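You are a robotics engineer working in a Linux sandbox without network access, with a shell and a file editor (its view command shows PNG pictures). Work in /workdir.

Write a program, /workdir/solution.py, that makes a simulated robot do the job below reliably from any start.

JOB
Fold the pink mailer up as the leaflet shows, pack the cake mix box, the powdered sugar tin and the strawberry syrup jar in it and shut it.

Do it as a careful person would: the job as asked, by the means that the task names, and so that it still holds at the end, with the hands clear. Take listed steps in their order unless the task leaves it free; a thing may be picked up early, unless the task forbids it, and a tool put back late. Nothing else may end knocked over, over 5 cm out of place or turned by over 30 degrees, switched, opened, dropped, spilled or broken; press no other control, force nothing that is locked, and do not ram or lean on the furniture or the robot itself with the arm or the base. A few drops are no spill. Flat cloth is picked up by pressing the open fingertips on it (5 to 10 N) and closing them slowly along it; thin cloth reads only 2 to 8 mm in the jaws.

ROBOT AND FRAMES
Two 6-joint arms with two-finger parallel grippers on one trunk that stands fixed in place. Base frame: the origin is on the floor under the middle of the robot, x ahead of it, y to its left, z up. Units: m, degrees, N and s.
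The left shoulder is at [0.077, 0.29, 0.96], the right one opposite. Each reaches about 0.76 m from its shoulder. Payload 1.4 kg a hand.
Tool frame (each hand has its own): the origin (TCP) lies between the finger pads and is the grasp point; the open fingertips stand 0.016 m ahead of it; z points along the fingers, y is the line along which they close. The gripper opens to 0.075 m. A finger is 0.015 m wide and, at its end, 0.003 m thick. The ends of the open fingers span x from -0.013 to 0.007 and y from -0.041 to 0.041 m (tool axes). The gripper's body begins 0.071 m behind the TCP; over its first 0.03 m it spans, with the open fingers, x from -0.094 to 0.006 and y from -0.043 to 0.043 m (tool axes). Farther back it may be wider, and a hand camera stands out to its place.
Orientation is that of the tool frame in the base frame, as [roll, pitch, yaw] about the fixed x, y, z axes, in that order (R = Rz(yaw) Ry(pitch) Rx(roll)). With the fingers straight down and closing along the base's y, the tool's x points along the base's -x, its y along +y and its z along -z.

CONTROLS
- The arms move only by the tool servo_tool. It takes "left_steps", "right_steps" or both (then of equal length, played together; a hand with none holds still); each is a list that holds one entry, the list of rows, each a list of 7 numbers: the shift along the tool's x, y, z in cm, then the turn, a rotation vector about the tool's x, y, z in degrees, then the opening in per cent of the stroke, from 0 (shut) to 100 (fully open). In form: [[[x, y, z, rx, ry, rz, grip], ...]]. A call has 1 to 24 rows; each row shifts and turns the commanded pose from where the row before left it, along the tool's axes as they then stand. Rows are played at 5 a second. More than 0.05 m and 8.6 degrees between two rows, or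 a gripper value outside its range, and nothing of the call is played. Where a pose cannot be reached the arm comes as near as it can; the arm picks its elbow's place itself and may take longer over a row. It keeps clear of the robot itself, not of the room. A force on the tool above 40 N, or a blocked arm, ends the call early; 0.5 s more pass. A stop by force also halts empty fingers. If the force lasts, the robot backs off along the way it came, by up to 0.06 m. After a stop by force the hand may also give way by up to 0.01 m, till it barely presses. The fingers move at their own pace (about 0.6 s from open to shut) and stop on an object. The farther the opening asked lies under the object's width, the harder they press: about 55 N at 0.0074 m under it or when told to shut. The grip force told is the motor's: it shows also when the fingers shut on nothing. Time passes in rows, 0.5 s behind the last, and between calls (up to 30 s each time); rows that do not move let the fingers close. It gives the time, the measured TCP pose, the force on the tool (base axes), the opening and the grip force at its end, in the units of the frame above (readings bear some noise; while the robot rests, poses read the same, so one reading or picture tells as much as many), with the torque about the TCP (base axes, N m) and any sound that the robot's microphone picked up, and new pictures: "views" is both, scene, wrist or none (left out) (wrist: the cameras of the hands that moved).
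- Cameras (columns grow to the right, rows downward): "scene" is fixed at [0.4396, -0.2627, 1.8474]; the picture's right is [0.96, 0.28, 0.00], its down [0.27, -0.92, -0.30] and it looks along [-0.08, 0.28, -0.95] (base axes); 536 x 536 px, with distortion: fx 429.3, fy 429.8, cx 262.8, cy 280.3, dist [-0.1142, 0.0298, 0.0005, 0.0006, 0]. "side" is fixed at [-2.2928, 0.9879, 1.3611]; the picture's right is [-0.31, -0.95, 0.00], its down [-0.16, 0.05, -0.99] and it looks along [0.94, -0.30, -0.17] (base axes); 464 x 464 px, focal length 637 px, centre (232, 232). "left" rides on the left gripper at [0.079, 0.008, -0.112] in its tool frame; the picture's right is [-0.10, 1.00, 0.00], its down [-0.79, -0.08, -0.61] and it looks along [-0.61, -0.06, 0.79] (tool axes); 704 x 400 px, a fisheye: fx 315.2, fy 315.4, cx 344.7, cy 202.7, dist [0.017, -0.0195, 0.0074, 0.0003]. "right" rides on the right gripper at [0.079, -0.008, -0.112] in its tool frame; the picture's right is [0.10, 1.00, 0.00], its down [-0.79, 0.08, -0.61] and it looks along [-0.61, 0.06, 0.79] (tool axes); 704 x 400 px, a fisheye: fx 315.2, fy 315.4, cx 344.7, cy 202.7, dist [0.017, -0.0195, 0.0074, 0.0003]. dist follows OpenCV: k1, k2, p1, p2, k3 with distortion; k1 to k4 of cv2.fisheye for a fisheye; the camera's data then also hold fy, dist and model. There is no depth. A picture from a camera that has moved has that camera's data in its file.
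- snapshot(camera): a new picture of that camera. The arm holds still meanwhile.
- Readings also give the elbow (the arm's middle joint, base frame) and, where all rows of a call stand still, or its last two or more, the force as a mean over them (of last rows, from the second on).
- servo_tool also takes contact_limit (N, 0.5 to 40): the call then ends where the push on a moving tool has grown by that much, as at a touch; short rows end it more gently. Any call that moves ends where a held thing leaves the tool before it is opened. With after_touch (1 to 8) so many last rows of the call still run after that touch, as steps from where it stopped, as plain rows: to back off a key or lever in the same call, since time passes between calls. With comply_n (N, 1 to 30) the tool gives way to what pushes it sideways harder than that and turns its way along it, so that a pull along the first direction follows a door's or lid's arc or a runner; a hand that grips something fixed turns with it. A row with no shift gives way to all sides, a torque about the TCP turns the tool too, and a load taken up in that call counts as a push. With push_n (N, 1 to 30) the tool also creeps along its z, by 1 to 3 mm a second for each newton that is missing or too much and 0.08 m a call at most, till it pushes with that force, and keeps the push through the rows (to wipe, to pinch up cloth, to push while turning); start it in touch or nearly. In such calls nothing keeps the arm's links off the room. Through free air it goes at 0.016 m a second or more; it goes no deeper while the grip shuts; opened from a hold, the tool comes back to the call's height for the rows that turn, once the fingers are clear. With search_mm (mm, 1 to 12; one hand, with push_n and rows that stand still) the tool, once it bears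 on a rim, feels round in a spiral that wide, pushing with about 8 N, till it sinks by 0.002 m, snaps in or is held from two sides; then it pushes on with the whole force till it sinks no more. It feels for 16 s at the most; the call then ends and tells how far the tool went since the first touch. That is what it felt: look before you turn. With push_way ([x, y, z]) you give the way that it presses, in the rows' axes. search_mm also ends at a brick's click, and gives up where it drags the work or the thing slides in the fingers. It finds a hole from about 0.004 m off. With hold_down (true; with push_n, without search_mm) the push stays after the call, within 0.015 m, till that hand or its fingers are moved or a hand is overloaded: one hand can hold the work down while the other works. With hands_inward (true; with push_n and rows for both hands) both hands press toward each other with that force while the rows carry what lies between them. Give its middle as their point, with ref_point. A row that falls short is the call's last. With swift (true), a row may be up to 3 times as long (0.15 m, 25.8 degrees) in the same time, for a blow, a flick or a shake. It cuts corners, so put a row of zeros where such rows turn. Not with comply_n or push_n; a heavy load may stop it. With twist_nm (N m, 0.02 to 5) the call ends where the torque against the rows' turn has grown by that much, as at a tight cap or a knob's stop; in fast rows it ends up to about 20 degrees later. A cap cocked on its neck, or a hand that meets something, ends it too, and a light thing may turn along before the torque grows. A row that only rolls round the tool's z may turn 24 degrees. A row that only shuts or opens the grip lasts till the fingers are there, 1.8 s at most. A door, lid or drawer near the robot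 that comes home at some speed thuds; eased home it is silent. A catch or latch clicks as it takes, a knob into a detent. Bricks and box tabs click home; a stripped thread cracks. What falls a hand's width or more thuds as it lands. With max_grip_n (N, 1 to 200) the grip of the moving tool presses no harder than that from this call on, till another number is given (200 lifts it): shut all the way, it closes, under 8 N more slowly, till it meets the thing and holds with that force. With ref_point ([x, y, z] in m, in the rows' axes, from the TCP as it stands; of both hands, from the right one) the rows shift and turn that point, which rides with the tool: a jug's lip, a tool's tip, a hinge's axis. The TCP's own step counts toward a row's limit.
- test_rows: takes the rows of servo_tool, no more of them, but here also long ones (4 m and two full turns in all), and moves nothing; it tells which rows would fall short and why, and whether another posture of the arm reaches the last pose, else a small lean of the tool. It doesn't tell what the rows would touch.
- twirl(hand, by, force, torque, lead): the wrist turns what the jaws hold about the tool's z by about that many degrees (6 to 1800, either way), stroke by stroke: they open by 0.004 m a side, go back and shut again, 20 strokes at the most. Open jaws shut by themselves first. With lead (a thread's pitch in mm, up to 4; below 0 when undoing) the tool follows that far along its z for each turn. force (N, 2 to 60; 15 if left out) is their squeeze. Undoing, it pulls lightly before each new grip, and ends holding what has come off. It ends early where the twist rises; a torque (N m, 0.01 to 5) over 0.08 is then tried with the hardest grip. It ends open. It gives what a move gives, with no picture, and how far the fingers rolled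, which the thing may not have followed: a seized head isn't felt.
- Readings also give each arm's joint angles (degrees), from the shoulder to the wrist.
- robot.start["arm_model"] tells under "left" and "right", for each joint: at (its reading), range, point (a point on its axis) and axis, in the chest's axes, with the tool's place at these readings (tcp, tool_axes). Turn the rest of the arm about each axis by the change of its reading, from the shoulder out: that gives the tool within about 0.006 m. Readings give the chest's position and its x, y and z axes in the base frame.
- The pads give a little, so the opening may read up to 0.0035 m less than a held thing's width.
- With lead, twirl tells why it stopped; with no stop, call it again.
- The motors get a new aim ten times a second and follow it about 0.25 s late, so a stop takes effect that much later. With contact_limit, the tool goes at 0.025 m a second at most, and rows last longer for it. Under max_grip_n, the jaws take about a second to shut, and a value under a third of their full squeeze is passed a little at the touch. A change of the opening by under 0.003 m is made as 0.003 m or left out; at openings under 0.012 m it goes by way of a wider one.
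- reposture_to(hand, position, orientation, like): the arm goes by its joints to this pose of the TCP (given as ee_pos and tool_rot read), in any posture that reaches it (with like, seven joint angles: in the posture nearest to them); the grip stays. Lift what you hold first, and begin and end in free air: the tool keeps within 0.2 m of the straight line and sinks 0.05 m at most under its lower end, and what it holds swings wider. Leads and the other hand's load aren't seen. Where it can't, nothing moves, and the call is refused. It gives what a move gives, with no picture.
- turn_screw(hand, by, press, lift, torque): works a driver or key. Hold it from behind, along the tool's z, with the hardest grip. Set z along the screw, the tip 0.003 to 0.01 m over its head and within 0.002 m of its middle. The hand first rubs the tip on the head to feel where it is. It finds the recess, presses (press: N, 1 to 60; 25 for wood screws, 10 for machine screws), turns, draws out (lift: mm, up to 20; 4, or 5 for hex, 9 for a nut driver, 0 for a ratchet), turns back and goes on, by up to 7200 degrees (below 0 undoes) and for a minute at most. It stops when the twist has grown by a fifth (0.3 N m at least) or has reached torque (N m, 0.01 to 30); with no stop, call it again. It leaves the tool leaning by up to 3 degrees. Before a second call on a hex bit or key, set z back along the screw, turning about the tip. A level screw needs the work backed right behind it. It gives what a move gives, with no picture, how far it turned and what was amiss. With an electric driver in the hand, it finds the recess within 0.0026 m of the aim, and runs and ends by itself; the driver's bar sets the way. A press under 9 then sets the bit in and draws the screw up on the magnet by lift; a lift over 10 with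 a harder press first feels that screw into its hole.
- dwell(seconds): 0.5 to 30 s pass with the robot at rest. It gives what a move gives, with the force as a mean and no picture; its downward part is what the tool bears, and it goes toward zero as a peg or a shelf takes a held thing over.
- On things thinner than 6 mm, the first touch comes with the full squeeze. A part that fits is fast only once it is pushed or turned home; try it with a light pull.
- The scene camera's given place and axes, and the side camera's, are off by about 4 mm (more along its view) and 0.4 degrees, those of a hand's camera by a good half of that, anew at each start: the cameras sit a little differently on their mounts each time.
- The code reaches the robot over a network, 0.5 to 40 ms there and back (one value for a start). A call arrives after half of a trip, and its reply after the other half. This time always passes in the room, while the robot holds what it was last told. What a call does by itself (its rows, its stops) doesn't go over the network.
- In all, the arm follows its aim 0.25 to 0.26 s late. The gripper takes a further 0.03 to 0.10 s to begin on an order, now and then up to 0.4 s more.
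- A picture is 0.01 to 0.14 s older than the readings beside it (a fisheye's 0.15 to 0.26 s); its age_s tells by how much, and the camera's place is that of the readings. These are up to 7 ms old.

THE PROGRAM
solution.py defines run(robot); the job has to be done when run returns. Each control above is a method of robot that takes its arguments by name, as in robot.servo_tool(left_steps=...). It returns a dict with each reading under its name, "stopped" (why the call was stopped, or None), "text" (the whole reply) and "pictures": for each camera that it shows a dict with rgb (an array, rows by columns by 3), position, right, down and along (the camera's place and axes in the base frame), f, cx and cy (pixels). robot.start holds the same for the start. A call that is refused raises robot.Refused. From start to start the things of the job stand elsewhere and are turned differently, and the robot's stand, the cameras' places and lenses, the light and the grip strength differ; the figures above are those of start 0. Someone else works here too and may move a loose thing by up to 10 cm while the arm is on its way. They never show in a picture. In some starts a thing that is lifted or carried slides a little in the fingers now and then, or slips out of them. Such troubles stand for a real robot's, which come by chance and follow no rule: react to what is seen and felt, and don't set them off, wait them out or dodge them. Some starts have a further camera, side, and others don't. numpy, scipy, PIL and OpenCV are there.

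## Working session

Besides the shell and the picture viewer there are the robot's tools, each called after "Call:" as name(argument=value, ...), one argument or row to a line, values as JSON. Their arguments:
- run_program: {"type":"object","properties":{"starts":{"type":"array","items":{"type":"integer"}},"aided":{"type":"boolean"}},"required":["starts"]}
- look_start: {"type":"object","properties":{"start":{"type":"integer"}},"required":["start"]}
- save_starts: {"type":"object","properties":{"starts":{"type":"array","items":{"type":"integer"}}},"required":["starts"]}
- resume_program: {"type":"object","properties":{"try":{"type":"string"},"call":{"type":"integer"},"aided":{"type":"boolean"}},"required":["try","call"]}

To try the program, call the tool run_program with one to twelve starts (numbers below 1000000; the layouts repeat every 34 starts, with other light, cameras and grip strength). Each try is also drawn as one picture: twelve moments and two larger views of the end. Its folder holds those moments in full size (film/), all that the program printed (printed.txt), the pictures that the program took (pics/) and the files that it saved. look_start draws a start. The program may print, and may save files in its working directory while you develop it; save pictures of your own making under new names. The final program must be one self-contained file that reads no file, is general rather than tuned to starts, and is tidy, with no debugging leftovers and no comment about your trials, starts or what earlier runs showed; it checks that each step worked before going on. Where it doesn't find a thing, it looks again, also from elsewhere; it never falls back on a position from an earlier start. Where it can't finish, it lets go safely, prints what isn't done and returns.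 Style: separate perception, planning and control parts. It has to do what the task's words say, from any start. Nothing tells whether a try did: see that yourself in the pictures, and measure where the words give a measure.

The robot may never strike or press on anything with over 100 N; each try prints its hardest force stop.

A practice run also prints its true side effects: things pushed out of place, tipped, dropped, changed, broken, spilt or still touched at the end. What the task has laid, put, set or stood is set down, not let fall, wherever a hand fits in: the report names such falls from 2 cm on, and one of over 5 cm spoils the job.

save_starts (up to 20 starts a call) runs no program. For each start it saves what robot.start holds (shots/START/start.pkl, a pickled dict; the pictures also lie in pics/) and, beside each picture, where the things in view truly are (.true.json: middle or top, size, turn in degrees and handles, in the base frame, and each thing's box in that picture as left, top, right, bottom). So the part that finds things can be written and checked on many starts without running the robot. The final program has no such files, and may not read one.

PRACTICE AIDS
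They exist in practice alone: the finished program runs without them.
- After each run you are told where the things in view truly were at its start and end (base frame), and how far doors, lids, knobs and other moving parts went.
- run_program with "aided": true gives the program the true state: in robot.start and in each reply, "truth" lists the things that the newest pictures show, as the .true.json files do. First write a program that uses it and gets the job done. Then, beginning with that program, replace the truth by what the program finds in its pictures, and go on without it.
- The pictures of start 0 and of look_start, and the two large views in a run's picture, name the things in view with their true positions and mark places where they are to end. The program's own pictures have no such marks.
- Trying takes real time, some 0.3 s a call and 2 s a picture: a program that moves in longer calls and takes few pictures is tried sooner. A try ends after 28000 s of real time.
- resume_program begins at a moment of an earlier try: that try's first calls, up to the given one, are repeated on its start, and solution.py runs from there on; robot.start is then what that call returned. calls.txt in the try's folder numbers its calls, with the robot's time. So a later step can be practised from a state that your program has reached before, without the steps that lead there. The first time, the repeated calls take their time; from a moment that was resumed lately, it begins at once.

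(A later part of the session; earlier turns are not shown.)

```bash
cd /workdir; cat src/f0_planning.py; sed -n 1,175p src/f1_steps.py
```

```text
# ---------------------------------------------------------------------------------------------
# Planning: poses, clearance, routes
# ---------------------------------------------------------------------------------------------

@dataclass
class Way:
    """A waypoint of one hand."""
    pose: np.ndarray
    width: float = 0
    force: np.ndarray = field(default_factory=lambda: np.zeros(3))     # pressed on the world, base axes
    at: np.ndarray = field(default_factory=tip)                        # where it acts, tool frame
    angles: dict = field(default_factory=dict)                         # creases as they then stand
    touch: tuple = ()                                                  # panels that the fingers may meet
    room: float = 12                                                   # the clearance that is ample here
    carry: np.ndarray = field(default_factory=lambda: np.eye(4))       # how the mailer has then been moved

    def moved(self, F, x=0, y=0, z=0):
        """The same waypoint, shifted along the axes of frame F and without force."""
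        return replace(self, pose=shift(*F[:3, :3] @ (x, y, z)) @ self.pose, force=np.zeros(3))

    def pressing(self, F, force, at=None):
        return replace(self, force=F[:3, :3] @ np.array(force, float), at=self.at if at is None else at)


def way(F, point, camera, lean=(0, 0), width=0, finger=0, **more):
    """Fingers down at a point of frame F. The camera lies toward the heading `camera`, and the hand's
    top leans by `lean` toward x and y. `finger` picks the tip that is placed: 1, -1, or 0 for the middle."""
    at = tip(finger * width / 2)
    R = turn((-lean[1], lean[0], 0)) @ rz(camera + 180) @ DOWN
    return Way(F @ frame(R, np.array(point) - R @ at), width, at=at, **more)


class Stance:
    """An arm at a waypoint, with what is needed to measure its clearance."""

    def __init__(self, arm, w):
        (q, self.room), self.mount = arm.joints(w.pose), MOUNT[arm.hand]
        self.pose, self.width, self.load, self.spare = w.pose, w.width, arm.load, max(w.room - 12, 0) / 2
        self.true = balls(links(arm.hand, q + arm.offsets), w.width) + arm.base_error
        if w.force.any():
            q = q + arm.torques(q, w) / STIFFNESS
            self.room = min(self.room, room_of(q) + 2)
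        self.read = balls(links(arm.hand, q), w.width)

    def ease(self):
        """Room to the joint limits, the trunk's plate and the arm's own foot: 1 is ample, 0 is none."""
        over = np.concatenate([self.read, self.true])[:, ::2] - (160, 868)
        plate = np.where(over.max(1) > 0, np.hypot(*np.maximum(over, 0).T), over.max(1)) - np.tile(RADII, 2)
        foot = np.linalg.norm((self.read - self.mount).clip((-np.inf, -np.inf, 20)) - (0, 0, 20), axis=1) - RADII
        return min(self.room / 7, (plate.min() + 4) / 14, (foot[:HAND_BALLS + 5].min() - 55) / 20)

    def clearance(self, mailer, blocks=(), touch=(), wanted=12):
        """Room to the table, the mailer and the blocks, in parts of what is wanted."""
        hand = hand_points(self.width)
        points = np.vstack([apply(self.pose, np.vstack([hand, self.load])), self.true[HAND_BALLS:]])
        radii = np.r_[np.zeros(len(hand) + len(self.load)), RADII[HAND_BALLS:]]
        frames = np.array(list(mailer.frames().values()) + [b.pose for b in blocks])
        edges = np.concatenate([EDGES] + [[b.edges] for b in blocks])
        middle, half = np.array([(CARD / 2, 0)] * len(EDGES) + [(b.size[2] / 2,) * 2 for b in blocks]).T[:, :, None]
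        local = (points - frames[:, None, :3, 3]) @ frames[:, :3, :3]
        beside = (local[..., :2] @ edges[..., :2].transpose(0, 2, 1) + edges[:, None, :, 2]).max(-1)
        gaps = np.hypot(beside.clip(0), (np.abs(local[..., 2] - middle) - half).clip(0)) - radii
        height = points[:, 2] - radii - TABLE - CARD
        if touch:
            fingers = np.arange(len(points)) < (len(hand) if 'palm' in touch else 2 * len(FINGER))
            flat = (frames[:, 2, 2] > 0.99) & (np.abs(frames[:, 2, 3] - TABLE) < 10)
            met = [i for i, name in enumerate(NAMES + [b.name for b in blocks]) if name in touch or (flat[i] and name in PANELS)]
            gaps[np.ix_(met, fingers)] = np.inf
            height[fingers] += np.where(hand[fingers[:len(hand)], 2] > -20, np.inf, 4)
        return min(gaps.min() - 3, height.min()) / wanted


def arms_gap(one, other):
    """Room between stances of the two arms, as the controller reckons it and as it truly is."""
    least = np.inf
    for side in ('read', 'true'):
        a, b = (np.vstack([getattr(s, side) for s in stances]) for stances in (one, other))
        least = min(least, (cdist(a, b) - np.tile(RADII, len(one))[:, None] - np.tile(RADII, len(other))).min())
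    return (least + 3 - one[0].spare - other[0].spare) / 15


PARKED = {hand: way(np.eye(4), (250, 400 * s, 980), 180 + 20 * s) for hand, s in zip(HANDS, SIDES)}


class Option:
    """One way of making a move: its cost, the hand, and how its waypoints follow from the mailer."""

    whim = 0.0      # how much chance adds to the costs, so that a move that has failed is made in another way
    random = np.random.default_rng(0)

    def __init__(self, cost, hand, make, *args):
        self.cost, self.hand, self.make, self.args = cost + Option.whim * Option.random.random(), hand, make, args

    def ways(self, mailer):
        return self.make(mailer, *self.args)


@dataclass
class Plan:
    """The options that were chosen, one a hand. Its value is the room that they leave, less their cost."""
    value: float
    options: tuple = ()

    def ways(self, mailer):
        return {option.hand: option.ways(mailer) for option in self.options}


class Planner:
    """Rates and chooses ways for the arms among the mailer and the blocks."""

    def __init__(self, arms):
        self.arms = arms
        self.mailer = None
        self.blocks = []
        self.table = None       # lines round the part of the table that things were seen to stand on
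        self.keeper = None      # the hand that keeps hold of the mailer
        self.floor = -0.6       # the least value of a plan

    def block(self, name):
        return next(b for b in self.blocks if b.name == name)

    def supposing(self, **changes):
        planner = copy(self)
        vars(planner).update(changes)
        return planner

    def rate(self, hand, ways, beat=-np.inf):
        """The least room along the waypoints (1 at most), and their stances. Gives up below `beat`."""
        stances, worst = [], 1.0
        for w in ways:
            stances.append(Stance(self.arms[hand], w))
            worst = min(worst, stances[-1].ease())
            if worst <= beat:
                return worst, stances
        for w, stance in zip(ways, stances):
            mailer = Mailer(w.carry @ self.mailer.pose, {**self.mailer.angles, **w.angles})
            worst = min(worst, stance.clearance(mailer, self.blocks, w.touch, w.room))
            if worst <= beat:
                break
        return worst, stances

    def best(self, options, beside=(), floor=None, rated=None):
        """The plan of the best option. `beside` are stances of the other arm; `rated` keeps ratings from call to call."""
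        plan = Plan(self.floor if floor is None else floor)
        if self.keeper and not beside:
            beside = [Stance(self.arms[self.keeper], self.arms[self.keeper].goal)]
        for option in sorted(options, key=lambda o: o.cost):
            if 1 - option.cost <= plan.value:
                break
            if option.hand == self.keeper:
                continue
            if rated is None:
                room, stances = self.rate(option.hand, option.ways(self.mailer), plan.value + option.cost)
            else:
                if option not in rated:
                    rated[option] = self.rate(option.hand, option.ways(self.mailer), plan.value + option.cost)
                room, stances = rated[option]
            if beside and room - option.cost > plan.value:
                room = min(room, arms_gap(stances, beside))
            if room - option.cost > plan.value:
                plan = Plan(room - option.cost, (option,))
        return plan

    def best_pair(self, workers, helpers):
        """The plan of the best of the workers' options together with one of the helpers' for the other hand."""
        ranked, rated, plan = [], {}, Plan(self.floor)
        for option in workers:
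            room, stances = self.rate(option.hand, option.ways(self.mailer), self.floor + option.cost)
            ranked.append((room - option.cost, option, stances))
        for own, option, stances in sorted(ranked, key=lambda r: -r[0]):
            if own <= plan.value:
                break
            helps = self.best([o for o in helpers if o.hand != option.hand], stances, plan.value, rated)
            if helps.options:
                plan = Plan(min(own, helps.value), (option, *helps.options))
        return plan

    def route(self, goals, attempt=0):
        """Waypoints that take the hands in `goals` there through free air: hand -> list, of equal lengths."""
        rng = np.random.default_rng(attempt)
        for extra, wanted in ((4, 30),) * (attempt > 0) + ((0, 20), (3, 14), (6, 10), (10, 6)):
            nodes = {hand: self._stops(hand, goals.get(hand), extra, rng) for hand in HANDS}
            legs = {}
            path = self._search(nodes, lambda a, b: self._free(nodes, legs, a, b, wanted))
            if path:
                return {hand: [w for a, b in zip(path, path[1:]) for w in legs[hand, a[k], b[k]][0]]
                        for k, hand in enumerate(HANDS) if hand in goals}
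        raise Trouble('no free route for the arms')

    def _stops(self, hand, goal, extra, rng):
        """Joint angles and widths of the start, the goal and places to pass by."""
        arm = self.arms[hand]
        ends = [arm.goal] + ([goal] if goal else [])
        passes = []
        if goal:
            for end in ends:
                passes += [end.moved(np.eye(4), z=60), end.moved(end.pose, z=-60), end.moved(end.pose, z=-50).moved(np.eye(4), z=110)]
            passes.append(replace(PARKED[hand], width=goal.width))
            for k in range(extra):
                near = blend(ends[k % 2].pose, PARKED[hand].pose, rng.uniform(0, 0.7))
                passes.append(Way(shift(*rng.normal((0, 0, 50), 50)) @ near, ends[k % 2].width))
        stops = [(*arm.joints(w.pose), w.width) for w in ends + passes]
        return [(q, width) for k, (q, room, width) in enumerate(stops) if k < len(ends) or room > 3]

    @staticmethod
    def _search(nodes, free):
        """Shortest path over pairs of stops; legs are tested only when they are about to be used."""
        Q = [np.array([q for q, _ in nodes[hand]]) for hand in HANDS]
        cost = [np.abs((q[:, None] - q) * (1, 1, 1, .6, .6, .4)).max(-1) for q in Q]
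        pairs = list(product(*(range(len(q)) for q in Q)))
        goal = tuple(min(1, len(q) - 1) for q in Q)

        def length(a, b):
            parts = [cost[k][a[k], b[k]] for k in (0, 1)]
            return max(parts) + 0.3 * min(parts) + 0.05

        queue, seen = [(0, 0, [(0, 0)])], set()
        while queue:
            _, gone, path = heappop(queue)
            if path[-1] in seen or (len(path) > 1 and not free(*path[-2:])):
                continue
            if path[-1] == goal:
                return path
            seen.add(path[-1])
            for pair in pairs:
                if pair not in seen:
                    far = gone + length(path[-1], pair)
                    heappush(queue, (far + length(pair, goal), far, path + [pair]))
        return None

    def _free(self, nodes, legs, a, b, wanted, count=12):
        for k, hand in enumerate(HANDS):
            if (hand, a[k], b[k]) not in legs:
                arm, (qa, wa), (qb, wb) = self.arms[hand], nodes[hand][a[k]], nodes[hand][b[k]]
                ways = [Way(arm.pose_at(qa + (qb - qa) * t), wa + (wb - wa) * t) for t in np.linspace(0, 1, count + 1)]
                stances = [Stance(arm, w) for w in ways]
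                ok = True
                if a[k] != b[k]:
                    rooms = [min(s.ease() * 2, s.clearance(self.mailer, self.blocks, (), wanted)) for s in stances]
                    ok = self._keeps(rooms, a[k] == 0, b[k] == 1)
                legs[hand, a[k], b[k]] = ways[1:], stances, ok
        (_, left, left_ok), (_, right, right_ok) = (legs[hand, a[k], b[k]] for k, hand in enumerate(HANDS))
        gaps = [arms_gap([one], [other]) * 15 / wanted for one, other in zip(left, right)] if left_ok and right_ok else None
        return bool(gaps) and self._keeps(gaps, a == (0, 0), all(k == min(1, len(nodes[hand]) - 1) for k, hand in zip(b, HANDS)))

    @staticmethod
    def _keeps(rooms, from_start, to_goal):
        """Whether a leg keeps its room; next to the route's ends it may have as little as they have."""
        needed = np.ones(len(rooms))
        fade = np.linspace(0, 1.5, len(rooms))
        if from_start:
            needed = np.minimum(needed, rooms[0] - 0.1 + fade)
        if to_goal:
            needed = np.minimum(needed, rooms[-1] - 0.1 + fade[::-1])
        return bool((np.array(rooms) >= needed).all())
# ---------------------------------------------------------------------------------------------
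# Planning: the moves of each step
# ---------------------------------------------------------------------------------------------

CREASE_MOMENT = {'front': 300, 'back ear': 90, 'inner': 170, 'wing': 100, 'lid': 270, 'flap': 250}     # N mm
LIFTED = 5          # from this angle on, a finger gets under a panel's edge
LEAST = {'inner': 9, 'front': 85, 'back ear': 81, 'front ear': 81, 'wing': 86}     # the angles at which panels must come to rest
WALL_LEAN = 34
DRAG_PRESS, BOARD_PRESS = 7, 18     # N
PRESS_RADIUS = 66   # how far from its crease the front wall is pressed down
FLAP_GRIP = 43      # how far from its crease the flap is pushed


def kind(name):
    return name if isinstance(name, str) else name[0]


def viewing_ways(_, target, toward, pitch, roll, far):
    """A pose from which the camera has the target in the part of its picture that the fingers leave free."""
    R = rz(toward) @ ry(-pitch) @ rx(roll) @ DOWN
    return [Way(frame(R, target - R @ (far * np.array([-sin(25), 0, cos(25)]) + CAMERA)), OPEN, room=35)]


def viewing_options(hand, target, swing=0, pitch=8, roll=0, far=340):
    """Poses round the wished one; `swing` turns the line of sight from the arm's own direction to the other side."""
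    side = SIDES[HANDS.index(hand)]
    toward = np.degrees(np.arctan2(*(target - MOUNT[hand])[1::-1]))
    return [Option(0.008 * abs(a) + 0.012 * abs(b) + 0.003 * abs(c), hand, viewing_ways, target, toward - side * (swing + a), pitch + b, side * roll, far + c)
            for a, b, c in product((0, 20, -20, 40, -40), (0, 10, -10, 22, -22), (0, 50, -40, 100))]


def viewing_plan(planner, target, spread=30, **wish):
    """Both hands, or the one that is free, look at the target, each at a point `spread` to its own side."""
    left, right = (viewing_options(hand, target + (0, side * spread, 0), **wish) for hand, side in zip(HANDS, SIDES))
    plan = Plan(0) if planner.keeper else planner.supposing(floor=0).best_pair(left, right)
    return plan if plan.options else planner.best(left + right)


def pinch_lift_ways(mailer, name, along, camera, lean, top):
    """Open jaws across a flat panel: hover, set down, and roll about the inner tip to `top` degrees."""
    E, length = mailer.crease(name), PANELS[name].length
    inner = -1 if camera == 0 else 1
    width = min(OPEN, length + 5)
    touch = (name,)
    down = way(E, (along, width - length - 7, CARD + 6 * abs(sin(lean))), camera, (lean, -2), width, inner, touch=touch)
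    pivot = E @ shift(along, width - length - 7, CARD)
    rolled = [replace(down, pose=pivot @ frame(rx(-a)) @ inverse(pivot) @ down.pose, angles={name: a}) for a in (0, top / 2, top)]
    return [down.moved(E, z=45), down] + [w.pressing(E, (0, 0, -n)) for w, n in zip(rolled, (20, 20, 14))]


def pinch_lift_plan(planner, name):
    places, tops = {'inner': (0, 20, -20), 'front': (30, -30, 60, -60), 'back ear': (0,)}[kind(name)], (50, 40, 32)
    return planner.best([Option(0.004 * abs(lean) + 0.65 * (abs(lean) > 15) + 0.015 * (tops[0] - top) + 0.02 * k, hand, pinch_lift_ways, name, along, camera, lean, top)
                         for hand, camera, lean, top, (k, along) in product(HANDS, (0, 180), (0, 8, -8, 15, -15, 24, -24), tops, enumerate(places))])


def scoop_ways(mailer, name, along, camera, lean, last):
    """The inner face of one finger comes down outside a lifted panel's edge and folds it to `last` degrees."""
    E, length, first = mailer.crease(name), PANELS[name].length, mailer.angle(name)
    outer = 1 if camera == 0 else -1
    force = CREASE_MOMENT[kind(name)] / length
    ways = []
    for a in np.linspace(first, last, 9):
        radius = length - np.interp(a, [10, 60, 90], [1, 10, 15])
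        behind = a - np.interp(a, [10, 25, 60, 90], [5, 10, 4, 1.5])
        w = way(E, (along, -radius * cos(behind), CARD / 2 + radius * sin(behind)), camera,
                (lean, -np.interp(a, [10, 60, 120, 160], [15, 15, 5, 0])), np.interp(a, [10, 60, 90], [45, 35, 24]),
                outer, angles={name: a}, touch=(name,))
        inward, onward = np.interp(a, [10, 50, 80], [1.2, .8, 0]) * force, (a > first) * np.interp(a, [130, 150], [0.9, 2 if name == 'front' else 1]) * force
        ways.append(w.pressing(E, (0, inward * cos(a) + onward * sin(a), onward * cos(a) - inward * sin(a))))
    return [ways[0].moved(E, y=-13, z=50), ways[0].moved(E, y=-13)] + ways


def press_way(F, place, camera, lean, touch):
    """Shut fingertips on the plane of frame F."""
    return way(F, (*place, 4 * sin(np.hypot(*lean))), camera, lean, touch=touch)


def hold_ways(mailer, place, camera, lean, press, states):
    """Shut fingertips that press on the card while the creases pass through `states`."""
    down = press_way(mailer.pose @ shift(z=CARD), place, camera, lean, ('base', ('outer', 1), ('outer', -1)))
    return [down.moved(mailer.pose, z=45), down.pressing(mailer.pose, (0, 0, -press))] + [replace(down, angles=s) for s in states]


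def hold_options(F, hand, places, make, *args, tilts=(22, 40), step=0.05):
    """Options for pressing at one of the places in frame F; each place costs `step` more than the one before."""
    toward = np.degrees(np.arctan2(*apply(inverse(F), MOUNT[hand])[1::-1]))
    leans = [(0, 0)] + list(product(tilts, (0, 35, -35, 70, -70, 105, -105)))
    return [Option(0.004 * tilt + step * k, hand, make, place, toward + camera, (tilt * cos(toward + side), tilt * sin(toward + side)), *args)
            for (k, place), (tilt, side), camera in product(enumerate(places), leans, (0, 50, -50, 95, -95))
            if tilt < 30 or abs(wrap(side - camera)) <= 125]


def scoop_plan(planner, name):
    if name == 'front':
        places, last, holds, press = (55, -55, 30, -30), 142, [(x, 22) for x in (0, 35, -35, 65, -65)], 22
    else:
        places, last, holds, press = (0,), 163, [(name[1] * x, y) for x, y in [(-30, 80), (0, 40), (-60, 40), (60, 0), (0, 0)]], 12
    states = [{name: a} for a in (planner.mailer.angle(name), 90, 120, last)]
    workers = [Option(0.004 * abs(lean) + 0.02 * k, hand, scoop_ways, name, along, camera, lean, last)
               for hand, camera, lean, (k, along) in product(HANDS, (0, 180), (0, 15, -15, 30, -30), enumerate(places))]
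    return planner.best_pair(workers, [o for hand in HANDS for o in hold_options(planner.mailer.pose, hand, holds, hold_ways, press, states)])


def overfold_ways(mailer, along, camera, lean):
    """Shut fingertips that help to press the front wall down, past the angle at which its ears meet the sides."""
    E = mailer.crease('front')
    over, down = (way(E, (along, -PRESS_RADIUS * cos(a), CARD + PRESS_RADIUS * sin(a)), camera, (lean, 0), angles={'front': a},
                      touch=('front',), room=6) for a in (138, 158))
    return [over.moved(E, z=45), over, down.pressing(E, (0, 0, -30))]


def overfold_plan(planner, side):
    return planner.best([Option(0.004 * lean + 0.002 * (60 - along), hand, overfold_ways, side * along, camera, side * lean)
                         for hand, along, camera, lean in product(HANDS, (60, 40, 75), (0, 180, -90, 90, -135, -45), (0, 15, 25))])


def touching(w, mailer, name, force=0.0):
    """The waypoint, shifted till its fingers just touch a panel's outer face, and pushing on it."""
    F = mailer.bent(w.angles).frames()[name]
    outline = np.array(PANELS[name].outline, np.float32)
    points = apply(inverse(F) @ w.pose, hand_points(w.width)[:2 * len(FINGER)])
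    near = points[np.abs(points[:, 2]) < 45]
    beyond = np.array([-cv2.pointPolygonTest(outline, (float(x), float(y)), True) for x, y, _ in near])
    depth = (near[:, 2] - 1.2 * np.maximum(beyond, 0) ** 1.5).max()
    return w.moved(F, z=-depth).pressing(F, (0, 0, force))


def clamp_ways(mailer, angle, along, camera, lean, states, height, width):
    """Jaws that come down astride the standing front wall and hold it at `angle`."""
    W = mailer.crease('front') @ about(rx(90 - angle), (0, 0, CARD / 2))
    down = way(W, (along, 0, height), camera, (lean, 0), width, touch=('front',))
    return [down.moved(W, z=60), down] + [replace(down, width=CARD, angles={'front': angle, **s}) for s in states]


def clamp_options(angle, places, states, height=45, width=50):
    return [Option(0.004 * abs(lean) + 0.04 * k, hand, clamp_ways, angle, along, camera, lean, states, height, width)
            for hand, camera, lean, (k, along) in product(HANDS, (0, 180), (0, 15, -15, 30, -30, 42, -42), enumerate(places))]


def front_ear_ways(mailer, side, wall, camera, swing, lean, last):
    """Shut fingers that sweep a front ear round, from behind its outer face."""
    name, M = ('front ear', side), mailer.pose
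    ways = []
    for a in np.linspace(mailer.angle(name) - 8, last, 9):
        angles = {'front': wall, name: a}
        point = apply(inverse(M) @ mailer.bent(angles).frames()[name], (side * 151, -110, 0))
        w = way(M, point, 90 + side * (camera + swing * (a / last - 0.5)), (side * lean[0], lean[1]), angles=angles, touch=(name,))
        ways.append(touching(w, mailer, name, 2.0 * (a > mailer.angle(name))))
    return [ways[0].moved(M, y=-14, z=55), ways[0].moved(M, y=-14)] + ways + [ways[5].moved(M, z=55)]


def front_ear_plan(planner, side, wall=86, last=162):
    workers = [Option(0.004 * np.hypot(*lean) + 0.001 * abs(camera - 90), hand, front_ear_ways, side, wall, camera, swing, lean, last)
               for hand, camera, swing, lean in product(HANDS, (90, 120, 150, 180, 210), (0, 60), [(0, 0), (15, 0), (28, 0), (15, -15), (15, 15)])]
    return planner.best_pair(workers, clamp_options(wall, [-side * x for x in (45, 25, 65)], [{('front ear', side): a} for a in (0, last)]))


def back_ear_ways(mailer, side, lean, tilt, last):
    """Shut fingers that bend a standing back ear inward, from behind its outer face."""
    name, M, ways = ('back ear', side), mailer.pose, []
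    for a in np.linspace(mailer.angle(name) - 8, last, 6):
        point = apply(inverse(M) @ mailer.bent({name: a}).frames()[name], (side * 148, 110, 0))
        w = way(M, point, -90, (side * lean, -tilt), angles={name: a}, touch=(name,))
        ways.append(touching(w, mailer, name, 2.0 * (a > mailer.angle(name))))
    return [ways[0].moved(M, x=side * 12, y=-30, z=50), ways[0].moved(M, x=side * 12)] + ways


def back_ear_plan(planner, side, last):
    return planner.best([Option(0.004 * lean + 0.01 * (34 - tilt), HANDS[side > 0], back_ear_ways, side, lean, tilt, last)
                         for lean, tilt in product((0, 12, 24), (34, 26))])


def crank_ways(mailer, side, spot, lean, stroke, back, splay, ahead, stop=92):
    """Jaws that take a standing back ear at `spot`. They first turn with it, so that the back wall rises
```

```bash
cd /workdir; for s in 15 23; do echo "#### $s"; grep -v " x(" runs/079_start$s/log.txt | cut -c1-150 | head -70; done; echo "#### 24"; sed -n '/^== 8/,$p' runs/079_start24/log.txt | cut -c1-150
```

```text
#### 15
== 0 get_bearings[] t=0 call 0 cpu 0
   001  c(-77,-103,-34) d(-14,-7,1) | M(286,-96,-125)
   003  d(-13,-1,0) | 
   005  005l:16/16 | 
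   find leaflet 008r 0.82 (739,-18,-89)
   find board 008r 0.77 (356,-518,-52)
   find cake 008r 0.60 (435,-622,131) d(-32,21)
   find tin 008r 0.67 (408,-562,-52) d(-15,0)
   find jar 008r 0.69 (334,-515,-52) d(-15,0)
   find leaflet 018r 0.74 (740,-31,-100)
   find board 018r 0.79 (393,-567,-54)
   find cake 018r 0.62 (438,-629,131) d(-29,14)
   find tin 018r 0.69 (407,-564,-54) d(-16,-2)
   find jar 018r 0.69 (335,-517,-54) d(-14,-2)
== 1 fold[('inner', 1)] t=35 call 30 cpu 14
  stand inner (325,-180,-120) 
 -30  dragRL 0.91 (140,0,4) cam-108 lean(-1,22) || (-140,0,3) cam-117 lean(0,0)
     slid  R e(8,-6,-3) F(-2,3,5) w0 L e(8,-7,-4) F(-2,5,4) w0 | M(313,-137,-123)
  stand inner (325,-180,-120) 
 -49  dragRL 1.00 (140,0,3) cam26 lean(0,0) || (-140,0,3) cam-119 lean(0,0)
   023  023r:103/131 | 
     slid  R e(1,-3,-3) F(-2,0,1) w0 L e(9,-7,-5) F(-3,5,5) w0 | M(323,-158,-123)
  stand inner (325,-180,-120) 
 -66  dragRL 1.00 (140,0,3) cam22 lean(0,0) || (-140,0,3) cam-69 lean(0,0)
     slid  R e(9,-1,-3) F(0,1,1) w0 L e(7,-7,-5) F(-3,4,4) w0 | M(332,-174,-125)
   029  c(-9,9,-5) ba-3 | 
  stand inner (325,-180,-120) 
 -85  dragRL 1.00 (140,0,3) cam22 lean(0,0) || (-140,0,3) cam-67 lean(0,0)
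     slid  R e(11,2,-2) F(-1,-1,1) w0 L e(3,1,-4) F(4,-2,4) w0 | 
   033  c(-5,3,-4) | 
  stand inner (325,-180,-120) 
 -102  dragRL 1.00 (140,0,3) cam19 lean(0,0) || (-140,0,3) cam-167 lean(0,0)
     slid  R e(13,0,-2) F(-1,0,1) w0 L e(3,3,-5) F(1,0,5) w0 | 
   037  c(-6,5,-4) | 
  stand inner (325,-180,-120) 
 -119  dragRL 1.00 (140,0,3) cam19 lean(0,0) || (-140,0,3) cam-68 lean(0,0)
     slid  R e(11,2,-3) F(-1,1,1) w0 L e(1,2,-5) F(4,-1,3) w0 | M(331,-175,-123)
  stand inner (325,-180,-120) 
 -138  dragRL 1.00 (140,0,3) cam19 lean(0,0) || (-140,0,3) cam-68 lean(0,0)
   043  d(-8,-3,0) | 
     slid  R e(6,3,-3) F(-2,-1,2) w0 L e(0,4,-8) F(4,-3,4) w0 | 
 -155  pinch_liftR 0.15 (191,20,6) cam-90 lean(2,15)
     above  R e(-1,-1,-1) F(0,0,1) w75 | 
!? 155.6 r (row 5: the arm would meet the robot's body; short by 0.004 m and 1.0 degrees; no cle
A move broke off: a pose is out of reach
  stand inner (325,-180,-120) 
 -173  dragRL 1.00 (140,0,3) cam18 lean(0,0) || (-140,0,3) cam-69 lean(0,0)
     slid  R e(-4,1,-3) F(-3,1,4) w0 L e(-3,2,-11) F(4,-2,4) w0 | 
 -194  pinch_liftR 0.26 (191,20,6) cam-89 lean(3,15)
     above  R e(0,0,0) F(2,0,-1) w72 | 
!? 185.7 r (row 8: the arm would meet the robot's body; short by 0.007 m and 2.0 degrees; no cle
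!! 187.7  w 7: the arm would meet the robot's body; short by 0.007 m and 2.0 degrees)
A move broke off: a pose could not be reached
 -216  pinch_liftR 0.19 (191,20,5) cam-89 lean(3,15)
     above  R e(18,1,-9) F(0,0,-1) w75 | 
!? 201.0 r (row 2: the arm would meet the robot's body; short by 0.005 m and 0.0 degrees; anothe
A move broke off: a pose is out of reach
 -240  pinch_liftR 0.21 (191,20,5) cam-89 lean(3,15)
     above  R e(20,0,-9) F(0,-1,0) w75 | 
!? 215.3 r (row 2: the arm would meet the robot's body; short by 0.005 m and 0.0 degrees; anothe
A move broke off: a pose is out of reach
 -264  pinch_liftR 0.07 (191,20,5) cam-89 lean(3,15)
     above  R e(19,0,-9) F(-1,0,-2) w75 | 
!? 229.4 r (row 2: the arm would meet the robot's body; short by 0.005 m and 0.0 degrees; anothe
A move broke off: a pose is out of reach
 -288  pinch_liftR 0.05 (191,20,5) cam-90 lean(3,15)
     above  R e(21,2,-9) F(-1,0,-2) w75 | 
!? 243.5 r (row 2: the arm would meet the robot's body; short by 0.005 m and 0.0 degrees; anothe
A move broke off: a pose is out of reach
Stopped: the inner does not stay folded. Not done: creasing a side, raising the front wall, folding a back ear in, folding a front ear in, raising the
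#### 23
== 0 get_bearings[] t=0 call 0 cpu 0
   001  c(73,130,65) d(4,1,-2) | M(419,130,-23)
   003  d(-1,-6,-1) | 
   find leaflet 008r 0.80 (764,342,-53)
   find board 008r 0.83 (701,-227,-32)
   find cake 008r 0.84 (636,-187,153) d(-8,-7)
   find tin 008r 0.65 (703,-246,-32) d(-11,-7)
   find jar 008r 0.36 (701,-227,-32) d(-99,29)
!? 23.3 r (row 14: the arm would meet the other arm; short by 0.004 m and 4.0 degrees; another 
!? 27.2 r (row 1: the arm would meet the other arm; short by 0.004 m and 4.0 degrees; no clear 
!? 27.2 r (row 1: the arm would meet the other arm; short by 0.004 m and 4.0 degrees; no clear 
!? 27.2 r (row 1: the arm would meet the other arm; short by 0.004 m and 4.0 degrees; no clear 
   find leaflet 018r 0.95 (780,351,-50)
   find board 018r 0.91 (695,-233,-32)
   find cake 018r 0.85 (631,-194,151) d(-13,-14)
   find tin 018r 0.66 (697,-252,-32) d(-17,-13)
   find jar 018r 0.36 (695,-233,-32) d(-105,23)
   find leaflet 020r 0.94 (773,345,-50)
   find board 020r 0.79 (693,-231,-32)
   find cake 020r 0.87 (630,-194,152) d(-14,-14)
   find tin 020r 0.65 (697,-252,-32) d(-17,-13)
   find jar 020r 0.37 (693,-231,-32) d(-107,25)
   find leaflet 022r 0.94 (779,341,-48)
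   find board 022r 0.80 (696,-233,-32)
   find cake 022r 0.86 (630,-194,152) d(-14,-14)
   find tin 022r 0.65 (697,-252,-32) d(-17,-13)
   find jar 022r 0.36 (696,-233,-32) d(-104,23)
   find leaflet 024r 0.92 (773,347,-51)
   find board 024r 0.89 (702,-239,-33) d(-15,-15)
   find cake 024r 0.85 (631,-194,152) d(-13,-14)
   find tin 024r 0.66 (697,-252,-33) d(-17,-13)
   find jar 024r 0.37 (702,-239,-33) d(-98,17)
   find leaflet 026r 0.94 (772,343,-48)
   find board 026r 0.95 (703,-237,-32) d(-14,-13)
   find cake 026r 0.87 (632,-195,152) d(-12,-15)
   find tin 026r 0.66 (698,-252,-32) d(-16,-13)
   find jar 026r 0.36 (703,-237,-32) d(-97,19)
Stopped: not found: jar. Not done: finding the things, creasing a side, raising the front wall, folding a back ear in, folding a front ear in, raising
END t=82 M(419,130,-23.0) 
#### 24
== 8 raise_back[] t=607 call 670 cpu 90
 -670  crankL 0.49 (-105,103,44) cam-90 lean(0,21)
     gripped  L e(0,1,-1) F(-1,-3,0) w2 | l.baea=90
     cranked  L e(-4,4,-1) F(0,-2,4) w2 | M(404,72,-81) ba=65 l.baea=70
     stop  L e(-2,-7,-5) F(0,1,12) w3 | ba=92
   123  c(-11,0,-2) d(-6,-3,0) l.baea-3 | ba=87
== 9 lock_side[] t=637 call 705 cpu 97
 -705  rollR 0.73 (263,0,5) cam-98 lean(35,-25)
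   124  l.baea-3 | 
       x(0,0,0)  R e(-1,0,2) F(2,0,-1) w10 | r.ou=30 r.ri=13 r.in=42
       x(1,0,-1)  R e(-1,-1,2) F(2,0,0) w30 | r.ou=48
       x(1,0,-1)  R e(-3,-1,2) F(1,0,0) w52 | r.baea=87 r.ou=68 r.ri=9 r.in=35
       x(1,0,-1)  R e(-4,-2,2) F(1,-3,2) w55 | r.ou=81
       x(1,-1,0)  R e(-4,-5,-3) F(2,-2,2) w60 | r.baea=90 r.ou=90 r.ri=11 r.in=37
       x(1,-1,0)  R e(-2,-4,-2) F(1,-2,4) w61 | r.ri=15 r.in=54
       x(2,-2,0)  R e(-1,-5,-4) F(1,-3,4) w61 | r.in=86
       x(2,-1,0)  R e(7,-3,-3) F(0,-3,4) w42 | r.frea=89 r.ou=84 r.ri=12 r.in=114
       x(2,-1,0)  R e(-4,-2,1) F(0,-2,5) w34 | r.in=118
       x(2,-2,0)  R e(-3,0,-1) F(-1,-1,2) w32 | r.ou=89 r.ri=9 r.in=136
       x(2,-2,0)  R e(-3,4,5) F(-2,0,3) w32 | r.in=140
       x(2,-2,-1)  R e(-6,8,9) F(-2,0,2) w32 | r.ri=11
!! 662.8 row 8 (right hand): the held thing left the tool
     closed  R e(-6,9,10) F(0,0,4) w13 L e(-2,1,0) F(1,1,8) w2 | r.ri=51 r.in=123
     pressed  R e(-1,-2,-3) F(0,-1,19) w30 | r.ri=63 r.in=100 88.9/62.9/251.3
     pressed  R e(0,0,1) F(0,-5,24) w8 | r.ri=58 r.in=121 90.4/58.5/269.9
     pressed  R e(-1,-3,-4) F(0,-1,22) w14 | r.ri=70 r.in=105 89.7/70.4/265.5
     pressed  R e(-2,-4,-6) F(-1,0,23) w30 | r.ri=87 r.in=76 89.0/87.2/252.3
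     pressed  R e(1,-4,-2) F(-1,-5,24) w9 | r.ri=68 r.in=112 90.0/68.2/270.0
     pressed  R e(1,-5,-5) F(0,-2,24) w14 | r.in=109 89.9/69.6/268.7
     pressed  R e(0,-7,-8) F(0,-1,26) w30 | r.ri=90 r.in=75 89.2/90.3/254.3
     pressed  R e(1,-5,-6) F(-1,-5,28) w9 | M(404,76,-81) r.ri=69 r.in=111 90.0/69.2/270.1
     pressed  R e(2,-7,-8) F(0,-2,27) w14 |  89.9/69.3/268.9
     pressed  R e(1,-7,-10) F(-1,-2,26) w30 | r.ri=91 r.in=74 89.2/90.6/254.3
     pressed  R e(1,-7,-7) F(-1,-5,28) w9 | r.ri=69 r.in=111 90.0/69.0/270.1
     pressed  R e(2,-9,-10) F(0,-2,28) w14 |  89.9/69.3/268.7
   125  r.frea+7 r.baea-5 | ba=89 r.ou=52 r.ri=46 r.in=69
 -854  rollR 0.41 (188,0,50) cam-96 lean(28,-25)
   126  r.frea+7 r.baea-5 | 
       x(0,0,-2)  R e(-6,8,13) F(1,0,0) w10 | r.ou=79
!! 765.7 row 21 (left hand): the arm was blocked
A move broke off: stopped in row 21 (left hand): the arm was blocked; the commanded pose is now the measured one
   127  c(21,58,7) ba-3 r.frea+5 r.baea-17 r.in+85 l.frea-8 l.baea-12 l.ou-3 | M(428,134,-75) ba=92 r.baea=102 r.ou=52 l.frea=100 l.baea=79
 -880  rollR -0.31 (154,0,-10) cam-98 lean(35,-25)
   128  r.frea+6 r.baea-4 r.ou+3 r.in+83 l.frea-8 l.baea-12 l.ou-3 | r.baea=88
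A move broke off: a hand is caught on something
   129  r.frea+5 r.baea-3 l.baea-9 l.ou-5 l.in+5 | M(426,129,-74) l.frea=93 l.baea=76
 -910  rollR 0.25 (186,0,49) cam-99 lean(28,-32)
   130  r.frea+5 r.baea-3 l.baea-9 l.ou-5 l.in+5 | 
       x(-1,-2,2)  R e(-11,-1,-1) F(1,1,-1) w10 | r.ou=81
A move broke off: a hand is caught on something
   131  c(-20,32,-8) r.baea-3 l.frea-28 l.baea-23 l.ou-5 l.in+8 | M(407,159,-82) r.frea=93 r.ou=52 l.frea=119 l.baea=90
Stopped: the tabs of a side do not click in. Not done: rolling a side in, packing the goods, folding a wing, shutting the lid, putting the board back
END t=828 M(402,154,-81.6) fr=85 l.frea=91 r.frea=93 ba=41 l.baea=87 l.in=18 r.ou=52 r.in=64 r.ri=43 r.baea=88
```

```bash
cd /workdir; sed -n '/^== 3/,$p' runs/079_start30/log.txt | grep -v " x(" | cut -c1-140 | awk '/^== 4/{p=0} /^== 3/{p=1} /^== 8/{p=1} p'
```

```text
== 3 fold['front'] t=93 call 86 cpu 16
 -86  pinch_liftL 1.00 (30,-71,3) cam180 lean(0,-2)
     above  L e(-2,0,0) F(1,1,-2) w73 | 
     shut  L e(1,-3,-2) F(0,1,20) w60 | 
     top 16  L e(1,4,-3) F(2,1,15) w42 | M(357,36,-58)
 -113  pinch_liftL 0.95 (30,-71,3) cam180 lean(0,-2)
     above  L e(-2,1,0) F(1,-1,-1) w74 | 
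     shut  L e(0,1,-3) F(1,-1,20) w65 | 
     top 50  L e(2,13,-17) F(0,0,6) w16 | M(352,32,-58)
   029  c(-16,-9,-1) | M(339,26,-59)
 -142  pinch_liftL 0.82 (60,-71,3) cam180 lean(0,-2)
     above  L e(-1,-1,0) F(-1,0,-2) w73 | 
     shut  L e(1,2,-3) F(1,-1,18) w63 | 
     top 16  L e(0,6,-4) F(1,1,13) w44 | 
   032  | M(333,22,-59)
 -169  pinch_liftL 0.81 (60,-72,4) cam180 lean(-8,-2)
     above  L e(-4,0,0) F(3,0,-1) w74 | 
     shut  L e(-5,3,-4) F(0,-1,20) w68 | 
     top 50  L e(-5,6,-2) F(-3,0,13) w68 | fr=49
   035  ba-3 | fr=16
 -198  scoopRL 0.90 (30,-149,13) cam-178 lean(15,-15) || (0,22,4) cam-116 lean(-20,8)
     above  R e(1,1,0) F(-1,1,-1) w45 L e(2,-1,0) F(1,-1,1) w0 | 
     fold  R e(1,1,2) F(0,-5,6) w23 L e(-7,-5,-8) F(0,1,19) w0 | fr=138 r.frea=-6 l.frea=-6
     crush 23  R e(3,-9,-9) F(-1,-1,19) w24 L e(-16,-18,-7) F(-1,-2,21) w0 | fr=150 r.frea=-31 l.frea=-31
   039  c(14,8,1) ba-3 | M(350,31,-58) fr=88 r.frea=-15 l.frea=-15
== 8 raise_back[] t=486 call 467 cpu 69
 -467  crankL 0.43 (-105,103,44) cam-90 lean(0,12)
     gripped  L e(1,-2,1) F(0,-4,-1) w2 | l.baea=90
     cranked  L e(-5,2,-2) F(2,-1,4) w2 | M(403,107,-86) ba=56 l.baea=69
     stop  L e(-4,-19,-12) F(-2,-1,12) w3 | M(395,108,-85) ba=92
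   076  c(-18,0,1) d(-5,-6,0) | ba=87
== 9 lock_side[] t=514 call 500 cpu 75
 -500  rollR 0.72 (263,0,6) cam-98 lean(35,-25)
!! 538.9 row 8 (right hand): the held thing left the tool
     closed  R e(-4,8,6) F(-1,1,2) w13 L e(-4,1,0) F(0,3,6) w2 | M(395,110,-84) r.ri=50 r.in=124
     pressed  R e(-2,1,-2) F(-1,0,19) w30 | r.ri=54 r.in=108 89.1/54.4/251.0
     pressed  R e(-1,-1,0) F(0,-4,23) w8 | r.ri=59 r.in=121 90.4/58.9/270.0
     pressed  R e(-2,-2,-4) F(-1,-1,22) w14 | r.ri=70 r.in=106 89.7/69.9/266.1
     pressed  R e(-3,-2,-6) F(-1,0,21) w30 | r.ri=91 r.in=72 89.1/90.9/252.2
     pressed  R e(-1,-3,-1) F(-1,-5,24) w9 | r.ri=72 r.in=108 89.9/72.4/270.1
    577.0 heard: click, click
     pressed  R e(0,-5,-7) F(0,-2,25) w14 | r.ri=90 r.in=90 89.7/89.8/270.0
== 10 lock_side[] t=581 call 591 cpu 76
 -591   078  | fr=88 l.baea=69
  stand box (380,65,-90) 
 -603   079  | M(381,68,-89)
 -608  back_earL 0.19 (-146,35,46) cam-82 lean(-24,-34)
     bent  L e(7,4,5) F(-1,-2,1) w0 | l.baea=109
   081  | l.baea=88
 -619  rollL 0.92 (-265,0,4) cam-82 lean(-35,-25)
!! 639.8 row 8 (left hand): the held thing left the tool
     closed  L e(5,2,2) F(1,0,0) w12 R e(3,-1,0) F(0,-2,9) w9 | M(382,64,-90) l.ri=52 l.in=123
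     pressed  L e(2,1,1) F(-3,0,20) w29 | l.ri=81 l.in=84 89.0/81.1/254.2
     pressed  L e(-1,-1,1) F(-1,-7,26) w8 | l.ri=64 l.in=115 90.2/64.5/270.1
     pressed  L e(0,-2,1) F(-2,-3,26) w14 | l.ri=70 l.in=108 89.8/70.1/267.4
     pressed  L e(1,-2,-1) F(1,-2,25) w30 | l.ri=90 l.in=75 89.2/89.9/254.4
     pressed  L e(-1,-3,-1) F(0,-5,27) w9 | l.ri=69 l.in=111 90.0/69.4/270.0
     pressed  L e(-2,-5,-1) F(-1,-3,28) w14 | l.in=109 89.9/69.8/268.3
     pressed  L e(-1,-6,-4) F(0,-3,26) w30 | l.ri=89 l.in=76 89.2/89.4/254.7
     pressed  L e(-2,-4,-1) F(1,-7,29) w9 | l.ri=70 l.in=110 90.0/70.1/270.1
     pressed  L e(-2,-6,-2) F(-1,-2,27) w14 |  89.9/69.6/268.7
     pressed  L e(-1,-7,-4) F(1,-2,28) w30 | l.ri=90 l.in=76 89.2/89.8/254.5
     pressed  L e(-1,-5,-2) F(1,-8,31) w9 | l.ri=74 l.in=107 89.9/73.5/270.0
    721.1 heard: click, click
     pressed  L e(-2,-8,-5) F(0,-4,30) w14 | l.ri=90 l.in=90 89.8/90.0/270.2
   083  | r.ri=87 r.in=92
== 11 pack[] t=735 call 780 cpu 89
   find jar 085r 0.75 (618,-161,-76) d(-5,-6)
 -784  packR jar 0.90 (220,242,38) cam-76 lean(6,-25) || (37,-25,29) cam-90 lean(0,-26)
   find jar 086r 0.74 (617,-162,-76) d(-6,-7)
     taken  R e(0,0,-1) F(-1,-1,3) w42 | ba=89
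     put  R e(0,0,4) F(0,-1,1) w42 | 
   find jar 089r 0.69 (353,28,-90) d(-6,-1)
== 12 pack[] t=768 call 819 cpu 91
   find cake 090r 0.56 (671,-312,107) d(-10,7)
 -823  packR cake 0.77 (373,293,23) cam-73 lean(9,-31) || (-32,8,14) cam-90 lean(0,-32)
   find cake 091r 0.59 (665,-315,107) d(-16,4)
     taken  R e(-2,-13,14) F(0,2,6) w0 | 
A move broke off: the jaws missed the cake
   find cake 092r 0.57 (678,-315,111) d(-15,5)
 -853  fetchR cake 0.87 (375,300,23) cam-69 lean(15,-39) || (240,83,11) cam-73 lean(12,-40)
   find cake 093r 0.61 (679,-316,110) d(-14,4)
     taken  R e(2,0,1) F(0,3,1) w53 | 
     put  R e(-1,5,5) F(1,-1,0) w53 | 
   find cake 095r 0.57 (465,-161,105) d(-8,8)
 -900  fetchR cake 0.62 (219,84,11) cam-75 lean(14,4) || (238,80,11) cam-73 lean(14,4)
   find cake 096r 0.63 (464,-161,107) d(-9,8)
     taken  R e(-4,0,7) F(-4,1,22) w0 | 
A move broke off: the jaws missed the cake
   find cake 097r 0.56 (462,-130,105) d(-5,10)
 -930  nudgeR cake 0.75 (241,51,13) cam-162 lean(0,0) || (194,44,13) cam-162 lean(0,0)
   find cake 098r 0.64 (458,-131,104) d(-9,9)
   find cake 099r 0.65 (460,-91,98) d(-8,7)
 -944  fetchR cake -0.46 (150,80,11) cam-92 lean(0,0) || (238,80,11) cam-83 lean(0,0)
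   find cake 100r 0.58 (461,-89,97) d(-7,9)
     taken  R e(-6,9,17) F(-7,0,26) w0 | M(380,68,-89) r.wi=2
A move broke off: the jaws missed the cake
   find cake 101r 0.62 (462,-88,97) d(-6,10)
 -974  fetchR cake -0.19 (147,82,11) cam-93 lean(0,0) || (238,80,11) cam-83 lean(0,0)
   find cake 102r 0.58 (456,-91,98) d(-12,7)
     taken  R e(-5,5,16) F(-7,1,24) w0 | 
A move broke off: the jaws missed the cake
   find cake 103r 0.62 (463,-90,97) d(-5,8)
 -1006  fetchR cake -0.15 (149,82,11) cam-93 lean(0,0) || (238,80,11) cam-83 lean(0,0)
   find cake 104r 0.56 (454,-91,98) d(-14,7)
     taken  R e(0,-15,17) F(-7,0,22) w0 | M(376,69,-89) ba=90 li=-4 r.wi=-2
A move broke off: the jaws missed the cake
   find cake 105r 0.63 (462,-91,97) d(-6,7)
 -1040  fetchR cake -0.20 (149,82,11) cam-93 lean(0,0) || (238,80,11) cam-83 lean(0,0)
   find cake 106r 0.57 (459,-91,98) d(-9,7)
     taken  R e(-7,13,16) F(-7,1,23) w0 | li=0 r.wi=1
A move broke off: the jaws missed the cake
   find cake 107r 0.63 (463,-89,98) d(-5,9)
 -1072  fetchR cake -0.05 (148,83,11) cam-92 lean(0,0) || (238,80,11) cam-83 lean(0,0)
   find cake 108r 0.56 (449,-91,98) d(-19,7)
     taken  R e(-23,9,13) F(-10,1,28) w0 | 
A move broke off: the jaws missed the cake
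   find cake 109r 0.63 (463,-89,98) d(-5,9)
 -1104  fetchR cake -0.16 (148,82,11) cam-93 lean(0,0) || (238,80,11) cam-83 lean(0,0)
   find cake 110r 0.47 (463,-89,98) d(-5,9)
A move broke off: the cake is no longer in its place
Stopped: the cake could not be packed. Not done: packing the goods, folding a wing, shutting the lid, putting the board back
END t=1041 M(374,66,-90.7) l.ou=90 fr=90 ba=91 l.frea=90 l.ri=88 l.baea=90 l.in=91 r.frea=90 r.ou=90 r.baea=90 r.ri=86 r.in=93
```

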